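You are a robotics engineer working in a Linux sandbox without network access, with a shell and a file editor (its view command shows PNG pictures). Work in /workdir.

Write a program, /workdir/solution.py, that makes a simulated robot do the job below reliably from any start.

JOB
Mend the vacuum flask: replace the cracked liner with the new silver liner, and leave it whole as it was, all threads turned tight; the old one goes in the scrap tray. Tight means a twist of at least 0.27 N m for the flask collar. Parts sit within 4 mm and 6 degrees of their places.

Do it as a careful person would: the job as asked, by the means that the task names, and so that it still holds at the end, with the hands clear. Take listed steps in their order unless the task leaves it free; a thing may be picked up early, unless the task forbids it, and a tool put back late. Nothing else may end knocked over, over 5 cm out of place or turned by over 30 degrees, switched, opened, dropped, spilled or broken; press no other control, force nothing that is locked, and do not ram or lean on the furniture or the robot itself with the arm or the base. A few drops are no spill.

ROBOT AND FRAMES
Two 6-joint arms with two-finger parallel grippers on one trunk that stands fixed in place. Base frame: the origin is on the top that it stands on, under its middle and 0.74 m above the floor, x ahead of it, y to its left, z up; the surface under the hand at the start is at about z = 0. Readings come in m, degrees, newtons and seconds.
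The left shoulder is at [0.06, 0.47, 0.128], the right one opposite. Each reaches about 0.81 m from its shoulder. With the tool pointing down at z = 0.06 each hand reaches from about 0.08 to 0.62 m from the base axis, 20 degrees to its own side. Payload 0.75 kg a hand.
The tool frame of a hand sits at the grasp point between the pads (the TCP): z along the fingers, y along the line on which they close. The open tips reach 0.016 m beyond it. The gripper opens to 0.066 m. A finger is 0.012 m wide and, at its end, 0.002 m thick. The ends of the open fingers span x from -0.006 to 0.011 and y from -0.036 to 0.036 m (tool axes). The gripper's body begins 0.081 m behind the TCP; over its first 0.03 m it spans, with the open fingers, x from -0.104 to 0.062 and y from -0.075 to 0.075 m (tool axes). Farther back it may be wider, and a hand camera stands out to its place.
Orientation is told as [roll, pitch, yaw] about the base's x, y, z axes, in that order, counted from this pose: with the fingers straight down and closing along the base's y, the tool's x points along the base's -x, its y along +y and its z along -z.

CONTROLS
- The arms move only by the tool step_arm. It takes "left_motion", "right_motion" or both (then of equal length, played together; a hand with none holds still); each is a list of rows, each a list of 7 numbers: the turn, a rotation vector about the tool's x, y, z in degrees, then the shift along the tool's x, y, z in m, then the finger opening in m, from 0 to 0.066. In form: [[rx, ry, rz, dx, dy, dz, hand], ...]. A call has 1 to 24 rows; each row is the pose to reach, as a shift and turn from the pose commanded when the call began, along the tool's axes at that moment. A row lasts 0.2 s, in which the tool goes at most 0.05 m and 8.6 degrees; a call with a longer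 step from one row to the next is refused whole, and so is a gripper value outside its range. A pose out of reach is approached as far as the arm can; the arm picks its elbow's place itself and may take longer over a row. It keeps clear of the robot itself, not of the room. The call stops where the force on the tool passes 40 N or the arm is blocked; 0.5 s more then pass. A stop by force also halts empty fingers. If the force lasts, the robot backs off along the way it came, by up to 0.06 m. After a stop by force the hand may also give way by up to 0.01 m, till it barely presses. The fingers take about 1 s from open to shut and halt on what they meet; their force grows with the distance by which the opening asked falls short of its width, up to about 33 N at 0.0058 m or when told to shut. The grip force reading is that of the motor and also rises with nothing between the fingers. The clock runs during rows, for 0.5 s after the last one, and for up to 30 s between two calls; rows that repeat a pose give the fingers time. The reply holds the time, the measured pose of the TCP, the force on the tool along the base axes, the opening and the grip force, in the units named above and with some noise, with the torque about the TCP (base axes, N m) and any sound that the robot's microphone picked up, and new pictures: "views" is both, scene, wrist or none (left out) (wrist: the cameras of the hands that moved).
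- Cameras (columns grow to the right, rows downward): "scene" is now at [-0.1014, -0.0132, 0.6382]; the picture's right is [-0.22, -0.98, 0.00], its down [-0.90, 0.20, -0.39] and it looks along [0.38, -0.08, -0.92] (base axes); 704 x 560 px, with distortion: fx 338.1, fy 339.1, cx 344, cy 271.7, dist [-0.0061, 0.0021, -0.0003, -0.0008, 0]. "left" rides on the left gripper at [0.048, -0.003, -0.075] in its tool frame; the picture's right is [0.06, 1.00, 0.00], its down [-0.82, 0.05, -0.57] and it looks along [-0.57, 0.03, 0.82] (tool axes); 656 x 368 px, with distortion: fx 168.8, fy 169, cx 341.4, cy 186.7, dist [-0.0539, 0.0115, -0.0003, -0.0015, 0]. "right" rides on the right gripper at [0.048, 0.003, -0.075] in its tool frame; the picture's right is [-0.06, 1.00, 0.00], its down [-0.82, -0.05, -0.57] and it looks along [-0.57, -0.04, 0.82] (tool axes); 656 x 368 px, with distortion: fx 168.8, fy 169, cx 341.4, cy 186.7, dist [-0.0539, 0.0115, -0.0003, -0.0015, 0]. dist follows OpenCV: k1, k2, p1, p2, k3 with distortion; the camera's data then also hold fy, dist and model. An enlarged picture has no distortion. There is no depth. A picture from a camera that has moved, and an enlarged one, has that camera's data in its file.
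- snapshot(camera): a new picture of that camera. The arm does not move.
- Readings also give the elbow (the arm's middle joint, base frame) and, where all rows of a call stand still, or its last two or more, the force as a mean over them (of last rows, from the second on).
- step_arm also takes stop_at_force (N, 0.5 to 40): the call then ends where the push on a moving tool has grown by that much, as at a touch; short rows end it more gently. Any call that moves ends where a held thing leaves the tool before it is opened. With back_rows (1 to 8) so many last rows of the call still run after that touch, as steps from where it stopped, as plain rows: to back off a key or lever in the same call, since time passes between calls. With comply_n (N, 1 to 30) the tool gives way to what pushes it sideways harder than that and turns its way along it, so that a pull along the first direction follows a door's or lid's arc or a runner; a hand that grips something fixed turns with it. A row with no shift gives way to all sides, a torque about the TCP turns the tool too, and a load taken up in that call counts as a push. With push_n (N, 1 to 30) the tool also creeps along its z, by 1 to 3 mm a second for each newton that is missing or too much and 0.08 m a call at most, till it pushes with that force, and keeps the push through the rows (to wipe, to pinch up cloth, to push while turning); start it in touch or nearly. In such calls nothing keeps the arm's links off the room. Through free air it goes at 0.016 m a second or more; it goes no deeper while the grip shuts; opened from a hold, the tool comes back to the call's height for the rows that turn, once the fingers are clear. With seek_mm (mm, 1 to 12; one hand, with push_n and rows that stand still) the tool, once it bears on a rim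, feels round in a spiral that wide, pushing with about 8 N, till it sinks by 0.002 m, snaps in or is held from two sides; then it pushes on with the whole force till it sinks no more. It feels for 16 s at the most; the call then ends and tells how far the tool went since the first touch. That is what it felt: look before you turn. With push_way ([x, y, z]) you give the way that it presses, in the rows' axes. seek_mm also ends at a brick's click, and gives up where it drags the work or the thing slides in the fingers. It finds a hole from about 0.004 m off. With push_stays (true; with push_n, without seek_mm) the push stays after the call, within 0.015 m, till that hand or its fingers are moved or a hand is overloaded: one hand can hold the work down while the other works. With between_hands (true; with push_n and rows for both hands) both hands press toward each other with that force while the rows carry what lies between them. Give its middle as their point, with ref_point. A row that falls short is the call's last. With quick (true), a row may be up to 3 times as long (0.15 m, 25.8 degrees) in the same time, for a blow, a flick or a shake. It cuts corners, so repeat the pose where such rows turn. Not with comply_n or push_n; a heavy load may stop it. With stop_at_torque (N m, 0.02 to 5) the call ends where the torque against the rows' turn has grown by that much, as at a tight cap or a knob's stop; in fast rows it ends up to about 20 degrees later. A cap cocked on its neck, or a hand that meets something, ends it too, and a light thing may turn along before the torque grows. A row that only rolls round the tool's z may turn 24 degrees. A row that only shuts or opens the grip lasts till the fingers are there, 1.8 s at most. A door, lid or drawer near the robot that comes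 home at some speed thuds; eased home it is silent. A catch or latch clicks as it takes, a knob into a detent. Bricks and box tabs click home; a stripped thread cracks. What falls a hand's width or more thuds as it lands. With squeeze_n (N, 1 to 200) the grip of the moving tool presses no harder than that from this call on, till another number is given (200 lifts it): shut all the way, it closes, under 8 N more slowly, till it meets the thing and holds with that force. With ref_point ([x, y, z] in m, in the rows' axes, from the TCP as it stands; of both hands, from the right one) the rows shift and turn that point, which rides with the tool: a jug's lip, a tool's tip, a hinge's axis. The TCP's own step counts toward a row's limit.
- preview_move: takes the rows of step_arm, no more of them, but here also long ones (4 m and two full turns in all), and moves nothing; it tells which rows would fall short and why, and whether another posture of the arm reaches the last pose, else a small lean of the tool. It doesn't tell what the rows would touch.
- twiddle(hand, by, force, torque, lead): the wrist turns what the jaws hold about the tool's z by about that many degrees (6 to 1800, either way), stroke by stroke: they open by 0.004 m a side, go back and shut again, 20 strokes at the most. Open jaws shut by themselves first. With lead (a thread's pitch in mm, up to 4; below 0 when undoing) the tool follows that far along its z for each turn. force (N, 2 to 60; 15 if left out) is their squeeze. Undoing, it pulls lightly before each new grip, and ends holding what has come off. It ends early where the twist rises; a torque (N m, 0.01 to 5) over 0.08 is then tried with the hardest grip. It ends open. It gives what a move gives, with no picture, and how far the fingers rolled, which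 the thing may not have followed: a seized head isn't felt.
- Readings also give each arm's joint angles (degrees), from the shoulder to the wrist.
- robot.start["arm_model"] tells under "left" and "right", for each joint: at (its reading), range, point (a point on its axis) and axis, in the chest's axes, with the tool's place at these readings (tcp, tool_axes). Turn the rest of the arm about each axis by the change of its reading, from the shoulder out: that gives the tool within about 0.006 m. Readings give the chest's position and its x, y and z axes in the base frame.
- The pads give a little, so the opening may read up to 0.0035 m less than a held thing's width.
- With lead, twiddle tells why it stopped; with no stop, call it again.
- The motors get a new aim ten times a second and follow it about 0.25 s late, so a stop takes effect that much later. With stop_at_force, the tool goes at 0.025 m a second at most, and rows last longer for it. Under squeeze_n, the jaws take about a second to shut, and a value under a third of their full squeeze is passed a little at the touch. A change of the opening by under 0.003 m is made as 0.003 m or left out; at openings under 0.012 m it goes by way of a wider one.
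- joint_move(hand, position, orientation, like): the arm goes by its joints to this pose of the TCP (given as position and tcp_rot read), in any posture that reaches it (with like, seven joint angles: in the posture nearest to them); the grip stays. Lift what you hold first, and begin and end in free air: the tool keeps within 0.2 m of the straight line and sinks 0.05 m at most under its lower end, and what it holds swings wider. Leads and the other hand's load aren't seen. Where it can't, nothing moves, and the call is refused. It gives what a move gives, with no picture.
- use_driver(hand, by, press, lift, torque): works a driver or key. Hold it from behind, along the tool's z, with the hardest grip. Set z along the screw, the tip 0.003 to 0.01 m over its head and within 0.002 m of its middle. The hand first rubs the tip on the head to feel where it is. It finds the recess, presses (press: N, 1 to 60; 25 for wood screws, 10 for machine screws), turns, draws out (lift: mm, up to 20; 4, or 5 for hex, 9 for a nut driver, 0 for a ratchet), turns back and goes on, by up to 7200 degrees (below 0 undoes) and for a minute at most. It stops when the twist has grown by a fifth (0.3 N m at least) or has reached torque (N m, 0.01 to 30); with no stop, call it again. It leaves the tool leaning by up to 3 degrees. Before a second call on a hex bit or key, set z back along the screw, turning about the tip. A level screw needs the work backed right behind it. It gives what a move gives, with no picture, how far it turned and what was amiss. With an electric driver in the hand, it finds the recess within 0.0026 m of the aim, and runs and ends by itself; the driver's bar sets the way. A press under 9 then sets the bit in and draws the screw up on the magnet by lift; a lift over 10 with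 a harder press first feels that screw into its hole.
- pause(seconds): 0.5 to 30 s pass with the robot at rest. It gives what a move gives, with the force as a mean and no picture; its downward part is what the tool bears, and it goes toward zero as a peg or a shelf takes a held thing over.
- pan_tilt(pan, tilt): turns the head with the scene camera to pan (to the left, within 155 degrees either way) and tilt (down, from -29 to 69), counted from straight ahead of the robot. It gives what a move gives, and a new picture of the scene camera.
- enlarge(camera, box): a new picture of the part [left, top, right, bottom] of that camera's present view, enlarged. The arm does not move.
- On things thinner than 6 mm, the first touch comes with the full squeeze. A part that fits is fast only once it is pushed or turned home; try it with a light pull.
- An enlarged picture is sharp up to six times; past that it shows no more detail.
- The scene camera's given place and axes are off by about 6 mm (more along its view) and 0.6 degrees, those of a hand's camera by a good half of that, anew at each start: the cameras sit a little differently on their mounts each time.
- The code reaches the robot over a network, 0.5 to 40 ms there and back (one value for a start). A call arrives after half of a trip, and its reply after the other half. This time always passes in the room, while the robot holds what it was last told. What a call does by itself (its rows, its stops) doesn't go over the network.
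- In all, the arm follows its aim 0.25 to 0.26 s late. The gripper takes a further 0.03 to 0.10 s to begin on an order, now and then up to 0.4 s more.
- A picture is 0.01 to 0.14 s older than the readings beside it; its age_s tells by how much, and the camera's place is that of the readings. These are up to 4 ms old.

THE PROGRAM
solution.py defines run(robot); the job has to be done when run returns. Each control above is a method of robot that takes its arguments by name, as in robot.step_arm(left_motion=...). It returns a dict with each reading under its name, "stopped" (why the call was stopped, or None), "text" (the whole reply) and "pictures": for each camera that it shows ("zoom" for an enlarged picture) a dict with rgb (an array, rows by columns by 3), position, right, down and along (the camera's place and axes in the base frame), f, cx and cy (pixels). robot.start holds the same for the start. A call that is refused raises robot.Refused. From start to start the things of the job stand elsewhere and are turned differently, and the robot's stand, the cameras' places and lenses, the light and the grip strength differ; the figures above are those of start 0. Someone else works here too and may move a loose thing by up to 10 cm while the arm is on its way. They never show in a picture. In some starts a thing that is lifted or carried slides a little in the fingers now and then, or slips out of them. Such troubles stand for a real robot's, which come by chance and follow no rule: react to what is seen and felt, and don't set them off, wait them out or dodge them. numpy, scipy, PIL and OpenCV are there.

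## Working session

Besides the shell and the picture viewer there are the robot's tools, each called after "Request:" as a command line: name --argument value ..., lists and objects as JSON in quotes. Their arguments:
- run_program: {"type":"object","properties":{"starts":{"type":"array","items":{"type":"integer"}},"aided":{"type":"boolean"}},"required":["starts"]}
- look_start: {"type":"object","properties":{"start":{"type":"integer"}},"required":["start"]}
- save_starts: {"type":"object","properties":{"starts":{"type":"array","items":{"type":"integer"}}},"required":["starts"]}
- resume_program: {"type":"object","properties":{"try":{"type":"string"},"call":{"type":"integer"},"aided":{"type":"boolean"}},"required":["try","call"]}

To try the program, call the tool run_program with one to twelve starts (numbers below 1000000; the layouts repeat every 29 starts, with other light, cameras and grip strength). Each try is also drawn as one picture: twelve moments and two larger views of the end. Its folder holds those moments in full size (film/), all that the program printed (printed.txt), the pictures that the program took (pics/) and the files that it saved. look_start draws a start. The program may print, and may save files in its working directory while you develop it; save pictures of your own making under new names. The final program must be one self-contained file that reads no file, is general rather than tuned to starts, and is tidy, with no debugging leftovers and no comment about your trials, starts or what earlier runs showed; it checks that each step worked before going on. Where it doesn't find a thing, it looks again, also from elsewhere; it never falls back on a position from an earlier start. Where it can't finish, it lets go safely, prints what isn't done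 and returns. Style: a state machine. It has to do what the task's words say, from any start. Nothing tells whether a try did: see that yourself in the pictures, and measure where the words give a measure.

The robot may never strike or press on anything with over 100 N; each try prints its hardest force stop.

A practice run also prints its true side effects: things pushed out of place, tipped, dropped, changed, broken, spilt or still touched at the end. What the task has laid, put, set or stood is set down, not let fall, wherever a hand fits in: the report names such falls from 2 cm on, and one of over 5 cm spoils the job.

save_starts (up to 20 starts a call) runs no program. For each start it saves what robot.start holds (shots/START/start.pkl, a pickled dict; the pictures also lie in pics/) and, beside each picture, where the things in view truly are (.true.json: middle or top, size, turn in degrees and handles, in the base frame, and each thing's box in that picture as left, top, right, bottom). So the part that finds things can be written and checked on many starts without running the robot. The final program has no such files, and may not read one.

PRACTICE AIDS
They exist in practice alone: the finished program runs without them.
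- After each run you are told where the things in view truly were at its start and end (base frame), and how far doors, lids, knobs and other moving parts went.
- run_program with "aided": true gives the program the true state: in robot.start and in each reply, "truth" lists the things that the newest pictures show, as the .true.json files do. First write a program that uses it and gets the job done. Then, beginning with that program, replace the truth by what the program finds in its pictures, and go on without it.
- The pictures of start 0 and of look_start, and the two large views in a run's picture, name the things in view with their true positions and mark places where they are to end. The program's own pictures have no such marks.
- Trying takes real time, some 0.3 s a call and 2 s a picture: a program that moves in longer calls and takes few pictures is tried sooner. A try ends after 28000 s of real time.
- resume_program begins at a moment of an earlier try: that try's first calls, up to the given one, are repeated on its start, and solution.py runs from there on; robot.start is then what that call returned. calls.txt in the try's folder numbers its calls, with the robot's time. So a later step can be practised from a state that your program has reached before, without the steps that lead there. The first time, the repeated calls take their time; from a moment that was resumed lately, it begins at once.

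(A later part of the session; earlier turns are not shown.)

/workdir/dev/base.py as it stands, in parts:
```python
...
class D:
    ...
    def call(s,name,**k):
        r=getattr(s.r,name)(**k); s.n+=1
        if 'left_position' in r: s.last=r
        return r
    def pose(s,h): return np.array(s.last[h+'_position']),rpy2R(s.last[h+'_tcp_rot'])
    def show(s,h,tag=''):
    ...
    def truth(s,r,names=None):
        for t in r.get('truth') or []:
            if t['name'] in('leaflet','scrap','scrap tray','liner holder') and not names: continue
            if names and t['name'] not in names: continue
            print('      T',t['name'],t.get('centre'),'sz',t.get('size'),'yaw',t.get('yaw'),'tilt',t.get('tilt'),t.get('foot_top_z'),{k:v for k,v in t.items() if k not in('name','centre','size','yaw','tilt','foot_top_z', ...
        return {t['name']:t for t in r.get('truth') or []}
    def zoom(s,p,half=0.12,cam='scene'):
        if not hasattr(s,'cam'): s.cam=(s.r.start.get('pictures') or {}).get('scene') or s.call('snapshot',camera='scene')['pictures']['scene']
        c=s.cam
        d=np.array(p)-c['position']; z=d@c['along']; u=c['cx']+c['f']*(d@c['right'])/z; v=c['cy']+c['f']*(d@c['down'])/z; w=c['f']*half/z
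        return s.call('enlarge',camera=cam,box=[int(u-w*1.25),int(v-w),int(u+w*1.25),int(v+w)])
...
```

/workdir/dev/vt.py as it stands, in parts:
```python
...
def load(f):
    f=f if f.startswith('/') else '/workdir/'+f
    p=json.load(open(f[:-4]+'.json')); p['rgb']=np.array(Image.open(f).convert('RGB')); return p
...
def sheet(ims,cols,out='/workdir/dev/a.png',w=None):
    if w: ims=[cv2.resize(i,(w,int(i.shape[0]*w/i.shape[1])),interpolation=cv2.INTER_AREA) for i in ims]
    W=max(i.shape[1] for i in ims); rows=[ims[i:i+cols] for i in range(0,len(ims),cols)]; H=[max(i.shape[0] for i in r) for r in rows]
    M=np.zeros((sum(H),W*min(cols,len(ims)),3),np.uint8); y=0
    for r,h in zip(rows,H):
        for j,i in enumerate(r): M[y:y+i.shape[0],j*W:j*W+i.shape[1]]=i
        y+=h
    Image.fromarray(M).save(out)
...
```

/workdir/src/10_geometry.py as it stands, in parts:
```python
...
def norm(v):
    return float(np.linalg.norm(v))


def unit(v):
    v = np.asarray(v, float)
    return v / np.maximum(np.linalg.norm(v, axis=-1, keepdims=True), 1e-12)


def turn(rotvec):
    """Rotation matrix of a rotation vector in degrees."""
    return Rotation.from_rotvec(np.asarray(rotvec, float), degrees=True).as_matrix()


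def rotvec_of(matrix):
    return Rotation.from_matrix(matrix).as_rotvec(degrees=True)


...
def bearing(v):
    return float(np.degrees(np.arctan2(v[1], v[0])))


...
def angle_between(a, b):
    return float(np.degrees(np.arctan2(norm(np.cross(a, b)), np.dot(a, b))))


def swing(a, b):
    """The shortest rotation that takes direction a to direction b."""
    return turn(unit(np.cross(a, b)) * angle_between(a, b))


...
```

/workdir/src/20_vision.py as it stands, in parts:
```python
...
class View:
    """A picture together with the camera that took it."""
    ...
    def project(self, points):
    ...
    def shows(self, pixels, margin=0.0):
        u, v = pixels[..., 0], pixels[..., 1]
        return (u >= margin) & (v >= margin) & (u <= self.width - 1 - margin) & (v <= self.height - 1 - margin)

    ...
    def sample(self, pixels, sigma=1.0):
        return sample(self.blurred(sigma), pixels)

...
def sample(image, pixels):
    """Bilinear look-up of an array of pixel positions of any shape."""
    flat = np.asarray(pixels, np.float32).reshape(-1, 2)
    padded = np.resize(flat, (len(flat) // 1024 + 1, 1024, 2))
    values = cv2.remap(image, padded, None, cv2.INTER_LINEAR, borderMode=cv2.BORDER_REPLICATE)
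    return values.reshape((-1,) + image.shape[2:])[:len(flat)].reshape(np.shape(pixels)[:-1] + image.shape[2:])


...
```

View /workdir/start0/pics/000_scene.png

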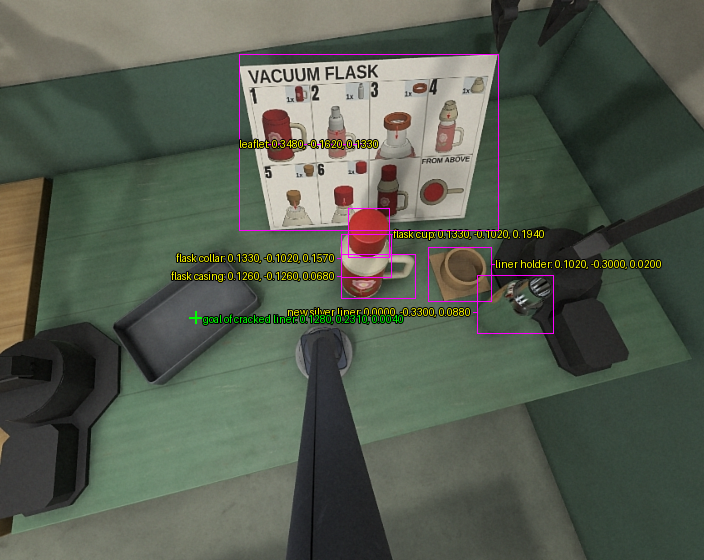

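```bash
cd /workdir; cat > dev/lay.py <<'E'
exec(open('/workdir/dev/vt.py').read())
def truth(n):
    t=json.load(open(f'/workdir/shots/{n}/pics/000_scene.true.json'))
    t=t['things'] if isinstance(t,dict) else t
    return {x['name']:x for x in t}
def start(n): return pickle.load(open(f'/workdir/shots/{n}/start.pkl','rb'))
E
cat > /tmp/a.py <<'E'
exec(open('/workdir/dev/lay.py').read())
ims=[]
for n in range(20):
    T=truth(n); s=start(n)
    c=T.get('flask collar',{}).get('centre'); 
    def g(k,f='centre'): 
        x=T.get(k); 
        return None if x is None else (x.get(f) or x.get('top'))[:2]+[x['yaw']]
    h=T['flask casing'].get('handles',[[0,0,0]])[0]
    print(n,'flask',c[:2],'hb',round(bearing(np.array(h)-c)),'liner',g('new silver liner'),'tray',g('scrap') or g('scrap tray'),'hold',g('liner holder'),'leaf',g('leaflet'),'pan',s['head pan, tilt'], np.round(s['left_position'],2),np.round(s['right_position'],2))
    im=s['pictures']['scene']['rgb'].copy(); cv2.putText(im,str(n),(10,50),0,1.6,(255,255,0),3); ims.append(im)
sheet(ims,5,w=400)
E
python3 /tmp/a.py
```

```text
0 flask [0.133, -0.102] hb -106 liner [0.0, -0.33, 3.0] tray [0.128, 0.231, -60.0] hold [0.102, -0.3, -90.0] leaf [0.348, -0.162, -99.0] pan [-12.7, 67.3] [0.4  0.47 0.29] [ 0.36 -0.4   0.3 ]
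1 flask [0.187, -0.092] hb -6 liner [0.192, -0.197, 172.0] tray [0.098, 0.218, -84.0] hold [0.202, -0.3, -90.0] leaf [0.463, -0.01, -76.0] pan [2.5, 64.8] [0.3  0.47 0.33] [ 0.3  -0.19  0.33]
2 flask [0.234, 0.034] hb -43 liner [0.065, -0.222, 178.0] tray [0.056, 0.189, -82.0] hold [0.202, -0.25, -90.0] leaf [0.47, 0.081, -96.0] pan [1.3, 63.7] [0.29 0.21 0.3 ] [ 0.3  -0.47  0.33]
3 flask [0.113, -0.118] hb -143 liner [0.14, 0.019, -12.0] tray [0.199, 0.226, -62.0] hold [0.152, -0.3, -90.0] leaf [0.451, -0.048, -88.0] pan [14.8, 68.8] [0.3  0.47 0.33] [ 0.25 -0.34  0.36]
4 flask [0.215, -0.067] hb -58 liner [0.328, -0.229, -3.0] tray [0.187, 0.226, -58.0] hold [0.202, -0.3, -90.0] leaf [0.498, -0.021, -85.0] pan [6.9, 61.9] [0.27 0.1  0.3 ] [ 0.26 -0.13  0.3 ]
5 flask [0.25, 0.006] hb -133 liner [0.09, -0.196, 85.0] tray [0.086, 0.206, -100.0] hold [0.202, -0.25, -90.0] leaf [0.466, 0.017, -85.0] pan [7.4, 66.1] [0.3  0.19 0.3 ] [ 0.3  -0.47  0.33]
6 flask [0.219, -0.08] hb -108 liner [0.199, -0.387, 11.0] tray [0.151, 0.214, -61.0] hold [0.152, -0.3, -90.0] leaf [0.419, -0.177, -85.0] pan [-5.9, 64.3] [0.28 0.08 0.3 ] [ 0.3  -0.18  0.3 ]
7 flask [0.151, -0.006] hb -110 liner [0.059, -0.165, -15.0] tray [0.173, 0.236, -73.0] hold [0.152, -0.3, -90.0] leaf [0.435, 0.022, -91.0] pan [13.4, 65.2] [0.28 0.22 0.3 ] [ 0.28 -0.08  0.3 ]
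8 flask [0.208, -0.04] hb -58 liner [0.335, -0.252, 162.0] tray [0.08, 0.207, -96.0] hold [0.202, -0.25, -90.0] leaf [0.442, 0.06, -93.0] pan [3.6, 64.1] [0.27 0.11 0.3 ] [ 0.27 -0.1   0.3 ]
9 flask [0.197, -0.098] hb -92 liner [0.027, -0.218, 73.0] tray [0.033, 0.193, -92.0] hold [0.152, -0.3, -90.0] leaf [0.402, -0.03, -79.0] pan [0.8, 68.8] [0.4  0.47 0.29] [ 0.34 -0.31  0.3 ]
10 flask [0.204, -0.044] hb -134 liner [-0.032, -0.1, 104.0] tray [0.265, 0.279, -111.0] hold [0.152, -0.25, -90.0] leaf [0.431, -0.145, -84.0] pan [13.2, 68.0] [0.3  0.18 0.32] [ 0.27 -0.11  0.3 ]
11 flask [0.138, -0.08] hb -46 liner [0.269, -0.33, -88.0] tray [0.158, 0.133, -96.0] hold [0.202, -0.25, -90.0] leaf [0.381, -0.004, -88.0] pan [-8.9, 65.9] [0.4  0.47 0.29] [ 0.36 -0.34  0.3 ]
12 flask [0.16, 0.056] hb 6 liner [-0.011, 0.17, -74.0] tray [0.156, -0.151, 83.0] hold [0.098, 0.25, 90.0] leaf None pan [-4.5, 68.3] [0.31 0.16 0.3 ] [ 0.28 -0.09  0.32]
13 flask [0.163, -0.003] hb -174 liner [-0.152, 0.185, 24.0] tray [0.041, -0.195, 94.0] hold [0.048, 0.2, 90.0] leaf None pan [21.2, 68.8] [0.28 0.07 0.3 ] [ 0.28 -0.22  0.3 ]
14 flask [0.11, 0.005] hb 81 liner [-0.023, 0.141, 81.0] tray [0.18, -0.225, 95.0] hold None leaf None pan [-0.9, 68.8] [0.4  0.47 0.29] [ 0.35 -0.31  0.3 ]
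15 flask [0.142, -0.036] hb -74 liner [-0.016, -0.22, 77.0] tray [0.151, 0.198, -107.0] hold [0.152, -0.3, -90.0] leaf [0.393, -0.129, -88.0] pan [-3.5, 69.0] [0.26 0.12 0.3 ] [ 0.26 -0.12  0.3 ]
16 flask [0.096, -0.1] hb -102 liner [0.286, -0.438, 34.0] tray [0.214, 0.206, -76.0] hold [0.189, -0.281, -64.0] leaf None pan [-16.6, 68.8] [0.4  0.47 0.29] [ 0.33 -0.43  0.3 ]
17 flask [0.129, -0.028] hb -65 liner [0.254, -0.174, -88.0] tray [0.145, 0.212, -94.0] hold [0.152, -0.3, -90.0] leaf [0.428, -0.068, -93.0] pan [9.7, 63.6] [0.26 0.13 0.33] [ 0.27 -0.09  0.3 ]
18 flask [0.161, 0.06] hb -100 liner [0.175, -0.119, 17.0] tray [0.217, 0.263, -77.0] hold [0.202, -0.25, -90.0] leaf None pan [11.4, 56.2] [0.29 0.38 0.34] [ 0.3  -0.47  0.33]
19 flask [0.168, -0.007] hb -84 liner [0.038, -0.212, -56.0] tray [0.044, 0.192, -116.0] hold [0.152, -0.3, -90.0] leaf [0.41, -0.172, -105.0] pan [11.1, 68.8] [0.29 0.2  0.3 ] [ 0.28 -0.06  0.3 ]
```

View /workdir/dev/a.png

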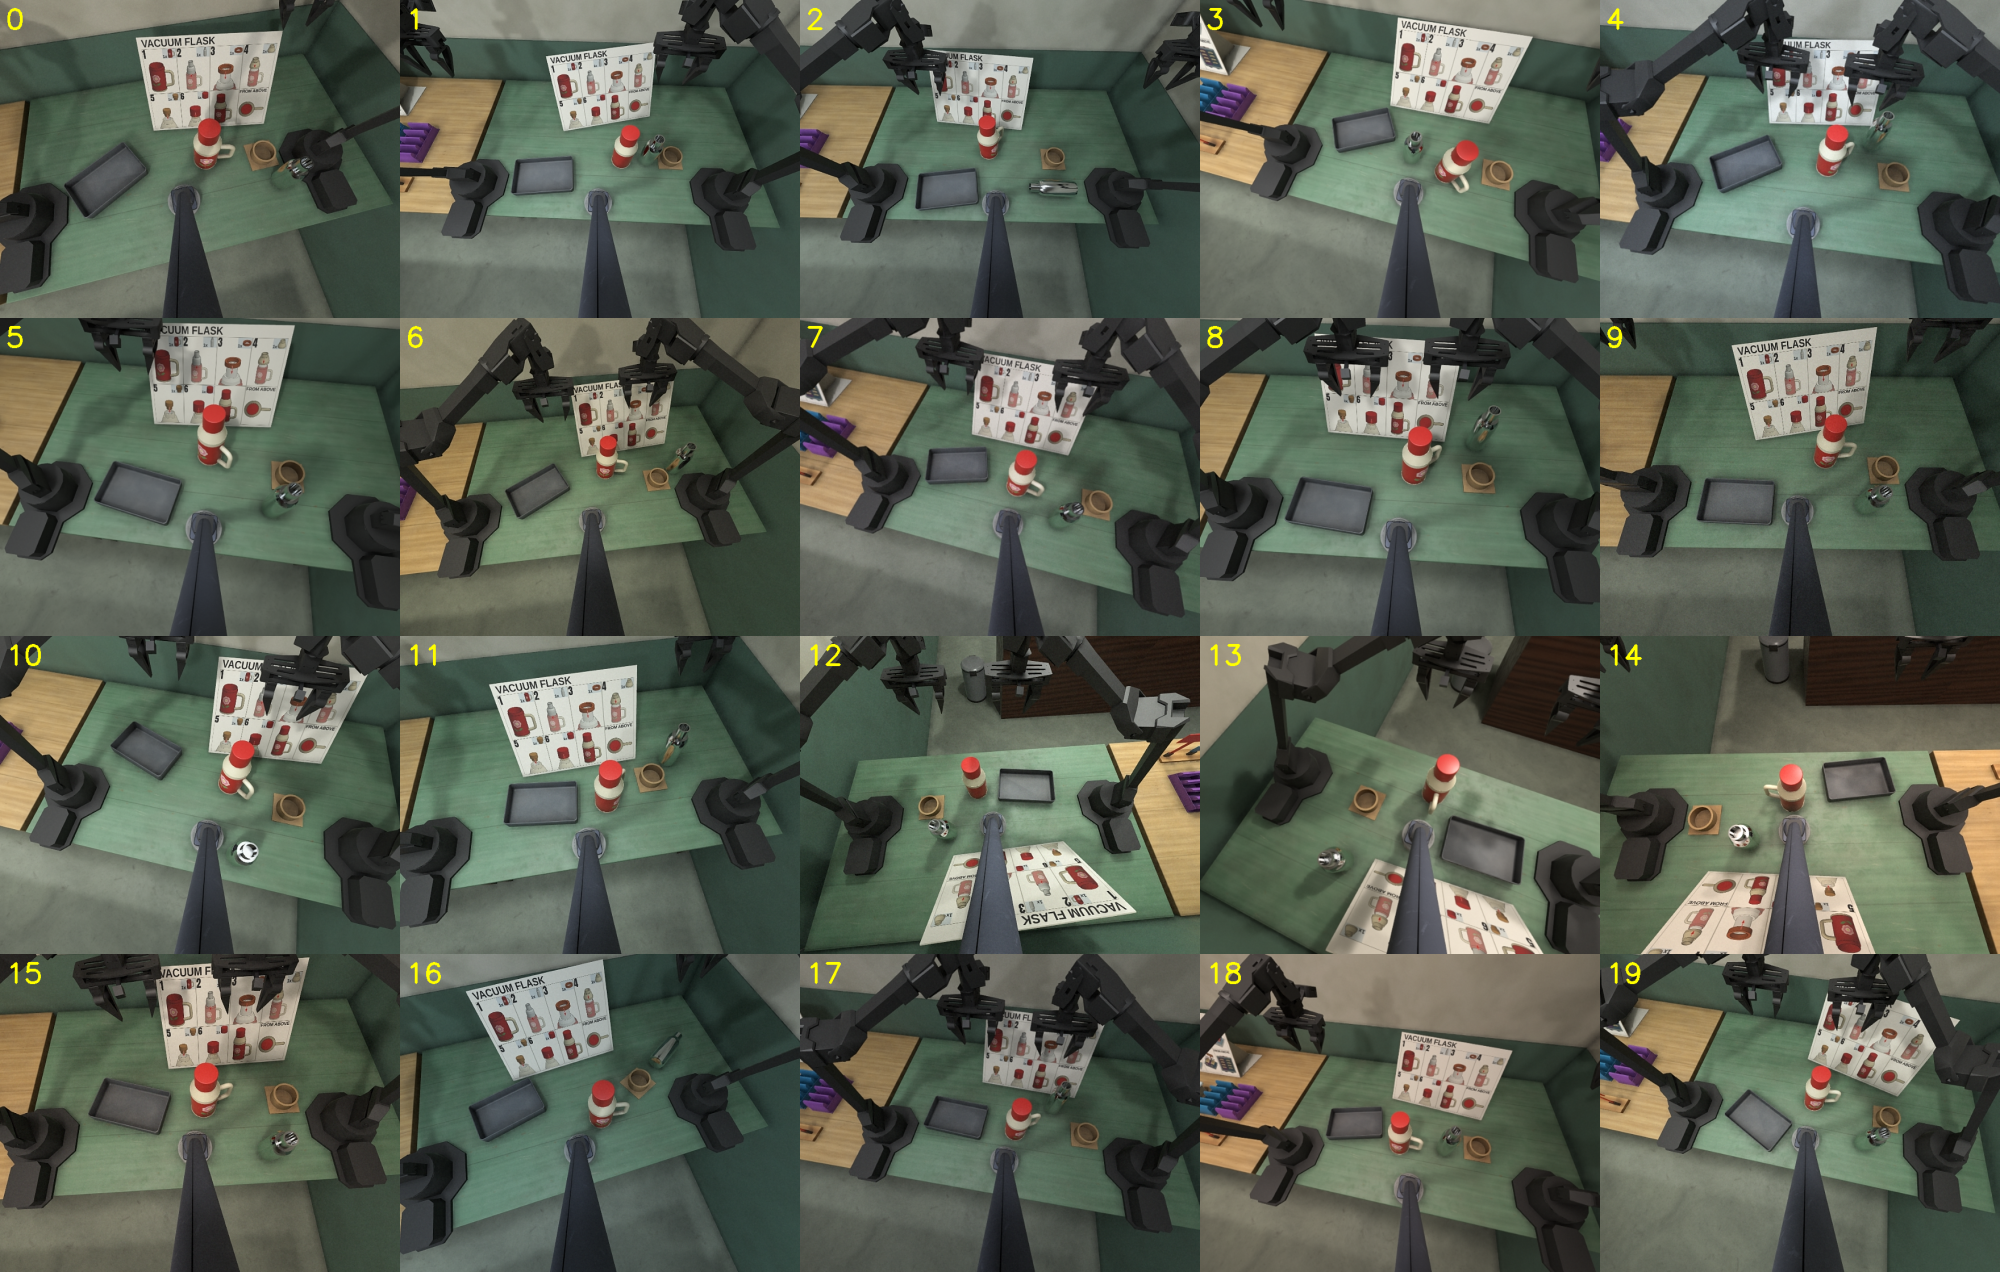

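```bash
cd /workdir; cat > src/40_linkage.py <<'E'


# --------------------------------------------------------------------------------------
# The arms' linkage and what it can run into
# --------------------------------------------------------------------------------------

SHOULDER = np.array([0.06, 0.47, 0.128])
UPPER_ARM, FOREARM, HAND = 0.306, 0.300, 0.200
ELBOW_SET = 11.22
OPEN = 0.066
TIP = 0.016

# A posture is (waist, lift, bend, roll, pitch, spin); these limits lie a little inside the real ones.
LOWEST = np.array([-170.0, -88.0, 16.0, -170.0, -100.0, -170.0])
HIGHEST = np.array([170.0, 78.0, 162.0, 170.0, 122.0, 170.0])


def about(axis, angles):
    """Rotation matrices about coordinate axis 1 (y) or 2 (z)."""
    i, j = (axis + 1) % 3, (axis + 2) % 3
    a = np.radians(angles)
    matrices = np.zeros(np.shape(a) + (3, 3))
    matrices[..., axis, axis] = 1
    matrices[..., i, i] = matrices[..., j, j] = np.cos(a)
    matrices[..., j, i], matrices[..., i, j] = np.sin(a), -np.sin(a)
    return matrices


class Linkage:
    """Forward and inverse kinematics of one arm."""

    def __init__(self, side):
        self.mirror = -1.0 if side == "left" else 1.0
        self.shoulder = SHOULDER * [1, -self.mirror, 1]

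    def posture_of(self, readings):
        m = self.mirror
        return np.delete(readings, 2) * [m, 1, 1, m, 1, m] + [0, ELBOW_SET, -ELBOW_SET, 0, 0, 0]

    def chain(self, postures):
        """Elbow, wrist, grasp point and tool axes of one posture or of many."""
        waist, lift, bend, roll, pitch, spin = np.moveaxis(postures, -1, 0)
        forearm = about(2, waist) @ about(1, lift + bend)
        elbow = self.shoulder + UPPER_ARM * (about(2, waist) @ about(1, lift))[..., 2]
        wrist = elbow + FOREARM * forearm[..., 2]
        axes = forearm @ about(2, roll) @ about(1, pitch) @ about(2, spin)
        return elbow, wrist, wrist + HAND * axes[..., 2], axes

    def solve(self, position, axes, near=None, slack=0.0):
        """The posture nearest to near that gives this tool pose, or None."""
        near = np.array([0.0, 0.0, 90.0, 0.0, 45.0, 0.0]) if near is None else near
        way = position - HAND * axes[:, 2] - self.shoulder
        cosine = (way @ way - UPPER_ARM ** 2 - FOREARM ** 2) / (2 * UPPER_ARM * FOREARM)
        if abs(cosine) > 1:
            return None
        bend = np.arccos(cosine)
        lift = (np.arctan2(np.hypot(way[0], way[1]), way[2])
                - np.arctan2(FOREARM * np.sin(bend), UPPER_ARM + FOREARM * cosine))
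        arm = [bearing(way), np.degrees(lift), np.degrees(bend)]
        m = (about(2, arm[0]) @ about(1, arm[1] + arm[2])).T @ axes
        found = []
        for sign in (1, -1):
            pitch = sign * angle_between(m[:, 2], UP)
            roll = bearing(sign * m[:, 2]) if abs(pitch) > 0.5 else near[3]
            posture = np.array([*arm, roll, pitch, bearing(((about(2, roll) @ about(1, pitch)).T @ m)[:, 0])])
            if np.all(posture >= LOWEST - slack) and np.all(posture <= HIGHEST + slack):
                found.append(posture)
        return min(found, key=lambda posture: norm((posture - near) * [1, 1, 1, 1, 1, 0.5]), default=None)
E
cat > /tmp/a.py <<'E'
exec(open('/workdir/dev/lay.py').read())
from scipy.spatial.transform import Rotation as Rot
for n in range(20):
    s=start(n); o=[]
    for h in('left','right'):
        L=Linkage(h); q=L.posture_of(np.array(s[h+'_joint angles'])); e,w,p,R=L.chain(q)
        Rr=Rot.from_euler('xyz',s[h+'_tcp_rot'],degrees=True).as_matrix()@FINGERS_DOWN
        o.append((round(norm(p-s[h+'_position'])*1000,1),round(norm(rotvec_of(R@Rr.T)),1),round(norm(L.solve(p,R,q)-q),3)))
    T=truth(n); t=T.get('scrap') or T.get('scrap tray')
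    if n<4 or max(max(x) for x in o)>2.5: print(n,o)
    print(t['size'],end='')
print(); print(json.dumps(s['arm_model']['left'])[:900]); print(json.dumps(s['arm_model']['right'])[:900])
# top-down maps
ims=[]
xs=np.arange(0.8,-0.6,-0.004); ys=np.arange(0.9,-0.9,-0.004)
P=np.stack([*np.meshgrid(xs,ys,indexing='ij'),np.zeros((len(xs),len(ys)))],-1)
for n in range(20):
    v=View(start(n)['pictures']['scene']); px=v.project(P); im=(v.sample(px,0.5)*v.shows(px)[...,None]*1.3).clip(0,255).astype(np.uint8)
    for y in(0.7,0.6,-0.6,-0.7): c=int((0.9-y)/0.004); im[::3,c]=(255,255,0)
    for x in(0.6,0.5,0.3,-0.4): c=int((0.8-x)/0.004); im[c,::3]=(0,255,255)
    cv2.putText(im,str(n),(5,30),0,1,(255,255,0),2); ims.append(im)
sheet(ims,5,w=400)
E
python3 /tmp/a.py
```

```text
0 [(0.5, 0.1, 0.0), (0.1, 0.1, 0.0)]
[0.224, 0.134]1 [(0.3, 0.1, 0.0), (0.5, 0.1, 0.0)]
[0.224, 0.134]2 [(0.4, 0.1, 0.0), (0.3, 0.1, 0.0)]
[0.224, 0.134]3 [(0.6, 0.0, 0.0), (0.2, 0.1, 0.0)]
[0.224, 0.134][0.224, 0.134][0.224, 0.134][0.224, 0.134][0.224, 0.134][0.224, 0.134][0.224, 0.134][0.224, 0.134][0.224, 0.134][0.224, 0.134][0.224, 0.134][0.224, 0.134][0.224, 0.134][0.224, 0.134][0.224, 0.134][0.224, 0.134][0.224, 0.134]
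{"at": [49.14, 1.4, 0.0, 74.97, 0.11, 104.21, 49.06], "range": [[-175.0, 175.0], [-104.0, 70.0], [0.0, 0.0], [2.0, 178.0], [-175.0, 175.0], [-105.0, 126.0], [-175.0, 175.0]], "point": [[0.06, 0.47, -0.048], [0.06, 0.47, 0.0], [0.06, 0.47, 0.0], [0.1037, 0.4194, 0.2985], [0.2309, 0.2724, 0.3456], [0.2945, 0.1989, 0.3692], [0.2936, 0.1996, 0.2645]], "axis": [[0.0, 0.0, -1.0], [0.7563, 0.6542, 0.0], [0.0, 0.0, 0.0], [0.7563, 0.6542, 0.0], [-0.6358, 0.735, -0.2357], [0.7566, 0.6539, -0.0019], [0.0079, -0.0063, 0.9999]], "slides": [false, false, false, false, false, false, false], "tcp": [0.293, 0.2002, 0.1695], "tool_axes": [[-1.0, 0.0009, 0.0072], [0.001, 1.0, 0.0063], [-0.0071, 0.0063, -1.0]]}
{"at": [61.5, 32.84, 0.0, 27.73, 0.0, 120.2, 61.4], "range": [[-175.0, 175.0], [-104.0, 70.0], [0.0, 0.0], [2.0, 178.0], [-175.0, 175.0], [-105.0, 126.0], [-175.0, 175.0]], "point": [[0.06, -0.47, -0.048], [0.06, -0.47, 0.0], [0.06, -0.47, 0.0], [0.1615, -0.2831, 0.2198], [0.2446, -0.13, 0.3181], [0.2862, -0.0534, 0.3672], [0.2855, -0.0547, 0.2625]], "axis": [[0.0, 0.0, 1.0], [-0.8788, 0.4772, 0.0], [0.0, 0.0, 0.0], [-0.8788, 0.4772, 0.0], [0.4156, 0.7654, 0.4913], [-0.8788, 0.4772, -0.0001], [-0.0064, -0.0119, -0.9999]], "slides": [false, false, false, false, false, false, false], "tcp": [0.285, -0.0558, 0.1675], "tool_axes": [[-1.0, -0.0007, 0.0056], [-0.0008, 0.9999, -0.0119], [-0.0056, -0.0119, -0.9999]]}
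```

View /workdir/dev/a.png

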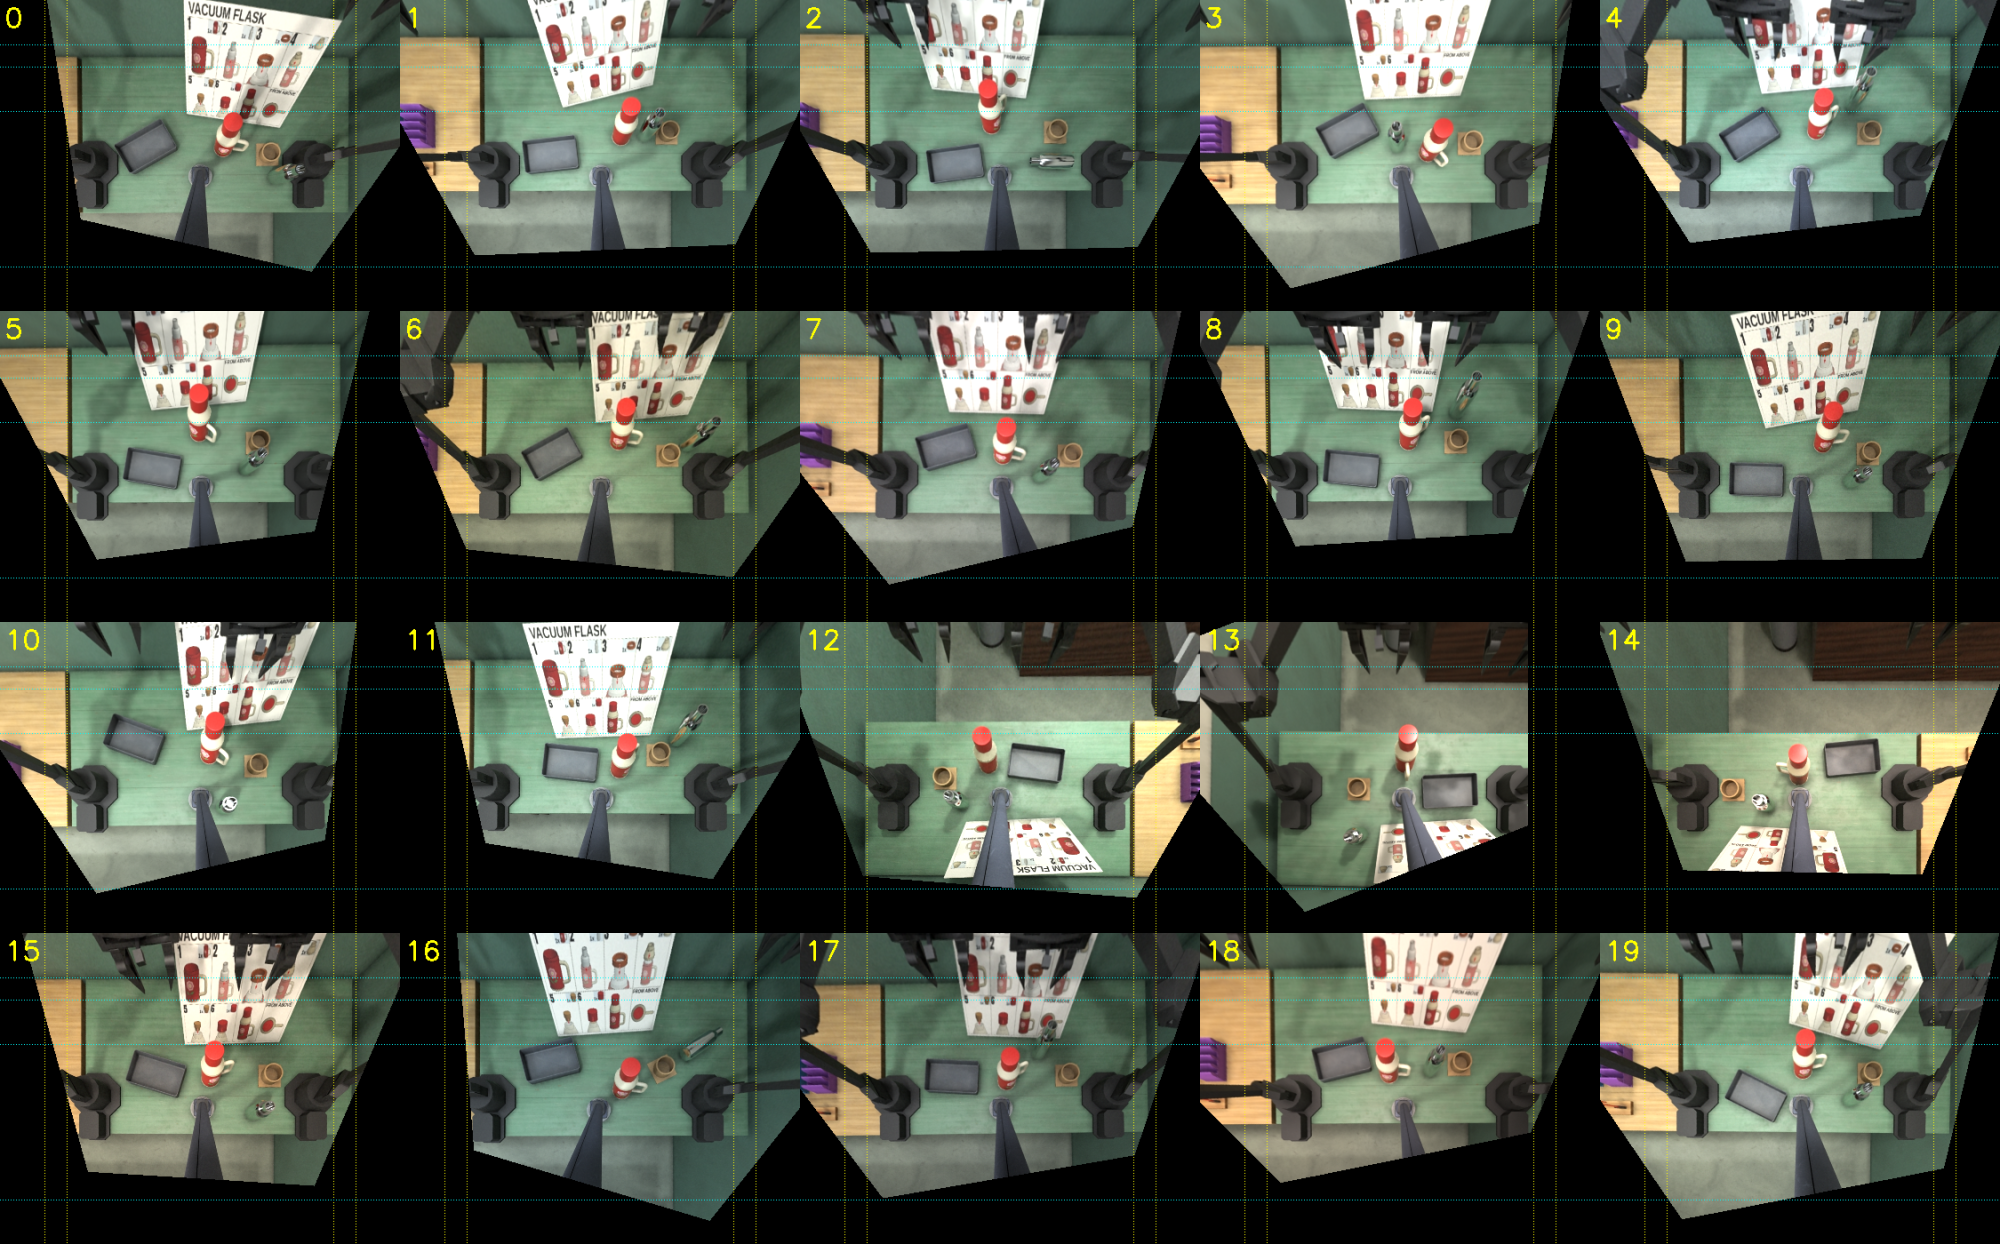

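```bash
cd /workdir
cat >> src/40_linkage.py <<'E'

    def balls(self, postures, gap=OPEN, load=None):
        """Centres and radii of balls that fill the arm and what it holds (given in tool axes)."""
        elbow, wrist, position, axes = self.chain(np.atleast_2d(postures))
        hand = np.concatenate([GRIPPER, FINGER + [0, gap / 2, 0, 0], (FINGER + [0, gap / 2, 0, 0]) * [1, -1, 1, 1]]
                              + ([] if load is None else [load]))
        links = [self.shoulder + (elbow - self.shoulder) * share for share in (0.45, 0.65, 0.85)]
        links += [elbow + (wrist - elbow) * share for share in np.linspace(0, 1, 7)]
        centres = np.concatenate([np.stack(links, 1), position[:, None] + hand[:, :3] @ axes.transpose(0, 2, 1)], 1)
        return centres, np.concatenate([[0.02] * 3, [0.036] * 7, hand[:, 3]])


# Balls as rows of x, y, z (tool axes) and radius; a finger's y counts from the face of its pad.
GRIPPER = np.array([(0, 0, -165, 38), (0, 0, -125, 38), (-45, 0, -115, 26), (-82, 0, -104, 24), (48, 0, -88, 22),
                    *[(x, y, -100, 21) for x in (-14, 14) for y in (-56, -28, 0, 28, 56)]]) / 1000
FINGER = np.array([(3, 2, 11, 5), (3, 4, -3, 8), (3, 7, -22, 12), (3, 10, -44, 16), (3, 12, -68, 20)]) / 1000


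class Solid(namedtuple("Solid", "middle axes half radius")):
    """An obstacle: a box with these half sizes whose upright edges are rounded out by radius."""

    @classmethod
    def box(cls, foot, yaw, length, width, height):
        return cls(foot + UP * height / 2, turn(UP * yaw), np.array([length, width, height]) / 2, 0.0)

    @classmethod
    def post(cls, pose, radius, height):
        return cls(pose.at(height / 2), swing(UP, pose.axis), np.array([0, 0, height / 2]), radius)

    def distance(self, points):
        d = np.abs((points - self.middle) @ self.axes) - self.half
        flat = (np.hypot(np.maximum(d[..., 0], 0), np.maximum(d[..., 1], 0))
                + np.minimum(np.maximum(d[..., 0], d[..., 1]), 0) - self.radius)
        return np.hypot(np.maximum(flat, 0), np.maximum(d[..., 2], 0)) + np.minimum(np.maximum(flat, d[..., 2]), 0)
E
cat > /tmp/a.py <<'E'
exec(open('/workdir/dev/lay.py').read())
ims=[]
for n,h,box in((4,'right',(380,0,704,250)),(6,'left',(0,20,330,270)),(12,'right',(330,0,704,290)),(13,'left',(80,0,480,300))):
    s=start(n); v=View(s['pictures']['scene']); L=Linkage(h); q=L.posture_of(np.array(s[h+'_joint angles']))
    c,r=L.balls(q); c=c[0]; sc=3
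    im=np.clip(cv2.resize(v.rgb,None,fx=sc,fy=sc,interpolation=cv2.INTER_CUBIC)*1.6,0,255).astype(np.uint8)
    m=np.zeros(im.shape[:2],np.uint8)
    for ci,ri in zip(c,r):
        F=swing(UP,unit(ci-v.origin)); a=np.linspace(0,2*np.pi,24); ring=ci+ri*(np.cos(a)[:,None]*F[:,0]+np.sin(a)[:,None]*F[:,1])
        cv2.fillPoly(m,[(v.project(ring)*sc).astype(np.int32)],1)
    cv2.drawContours(im,cv2.findContours(m,cv2.RETR_LIST,cv2.CHAIN_APPROX_NONE)[0],-1,(255,255,0),1)
    ims.append(im[box[1]*sc:box[3]*sc,box[0]*sc:box[2]*sc])
sheet(ims,2,w=800)
E
python3 /tmp/a.py
```

```text
(no output)
```

View /workdir/dev/a.png

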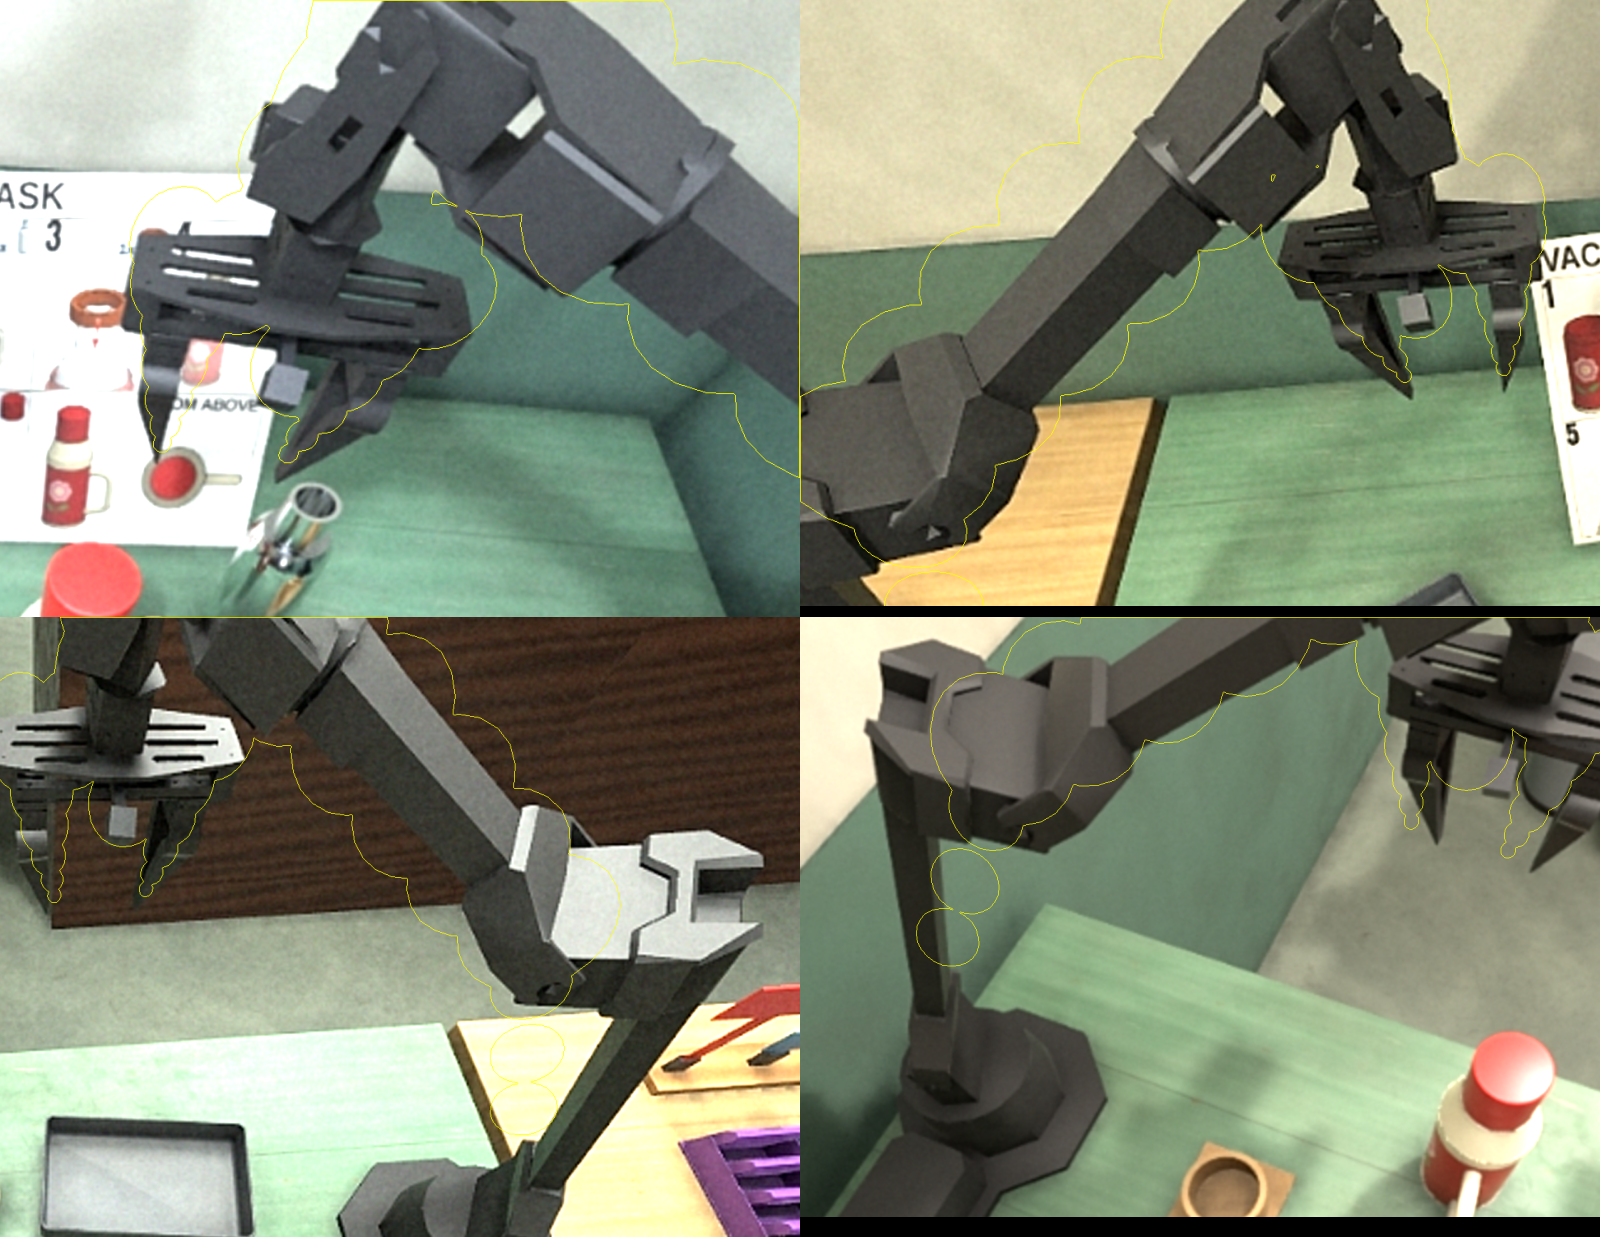

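```bash
cd /workdir; python3 - <<'E'
s=open('src/40_linkage.py').read()
old=s[s.index("        elbow, wrist, position, axes = self.chain(np.atleast_2d(postures))"):s.index("# Balls as rows")]
new='''        postures = np.atleast_2d(postures)
        elbow, wrist, position, axes = self.chain(postures)
        finger = FINGER + [0, gap / 2, 0, 0]
        hand = np.concatenate([GRIPPER, finger, finger * [1, -1, 1, 1]] + ([] if load is None else [load]))
        bar = UPPER_ARM * (about(2, postures[:, 0]) @ about(1, postures[:, 1] - ELBOW_SET))[..., 2]
        links = [self.shoulder + bar * share for share in (0.5, 0.65, 0.8, 0.96)]
        links += [elbow + (wrist - elbow) * share for share in np.linspace(0, 1, 7)]
        centres = np.concatenate([np.stack(links, 1), position[:, None] + hand[:, :3] @ axes.transpose(0, 2, 1)], 1)
        return centres, np.concatenate([LINK_RADII, hand[:, 3]])


LINK_RADII = np.array([16, 16, 16, 28, 38, 30, 24, 24, 32, 36, 36]) / 1000
'''
open('src/40_linkage.py','w').write(s.replace(old,new))
E
cat > /tmp/a.py <<'E'
exec(open('/workdir/dev/lay.py').read())
ims=[]
for n in (1,8,12,17,2,16):
    L=pickle.load(open(f'/workdir/runs/027_start{n}/log.pkl','rb'))
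    for k in ('scene','above','near','held'):
        if k in L: im=L[k]['pic']['rgb']; ims.append(cv2.resize(im,(480,int(480*im.shape[0]/im.shape[1])))[:330])
        else: ims.append(np.zeros((100,480,3),np.uint8))
    print(n,list(L),L['above']['p'],L['above']['pic']['rgb'].shape,L['scene']['pic']['rgb'].shape)
sheet(ims,4)
E
python3 /tmp/a.py
```

```text
1 ['T', 'h', 'scene', 'full', 'above', 'near', 'held', 'heldscene'] [0.1931, -0.1945, 0.245] (373, 656, 3) (563, 704, 3)
8 ['T', 'h', 'scene', 'full', 'above', 'near', 'held', 'heldscene'] [0.3357, -0.2516, 0.2494] (373, 656, 3) (563, 704, 3)
12 ['T', 'h', 'scene', 'full', 'above', 'near', 'held', 'heldscene'] [-0.012, 0.1689, 0.248] (373, 656, 3) (563, 704, 3)
17 ['T', 'h', 'scene', 'full', 'above', 'near', 'held', 'heldscene'] [0.2557, -0.1722, 0.2459] (373, 656, 3) (563, 704, 3)
2 ['T', 'h', 'scene', 'full', 'above'] [0.0637, -0.2214, 0.1578] (373, 656, 3) (563, 704, 3)
16 ['T', 'h', 'scene', 'full', 'above'] [0.286, -0.4375, 0.1602] (373, 656, 3) (563, 704, 3)
```

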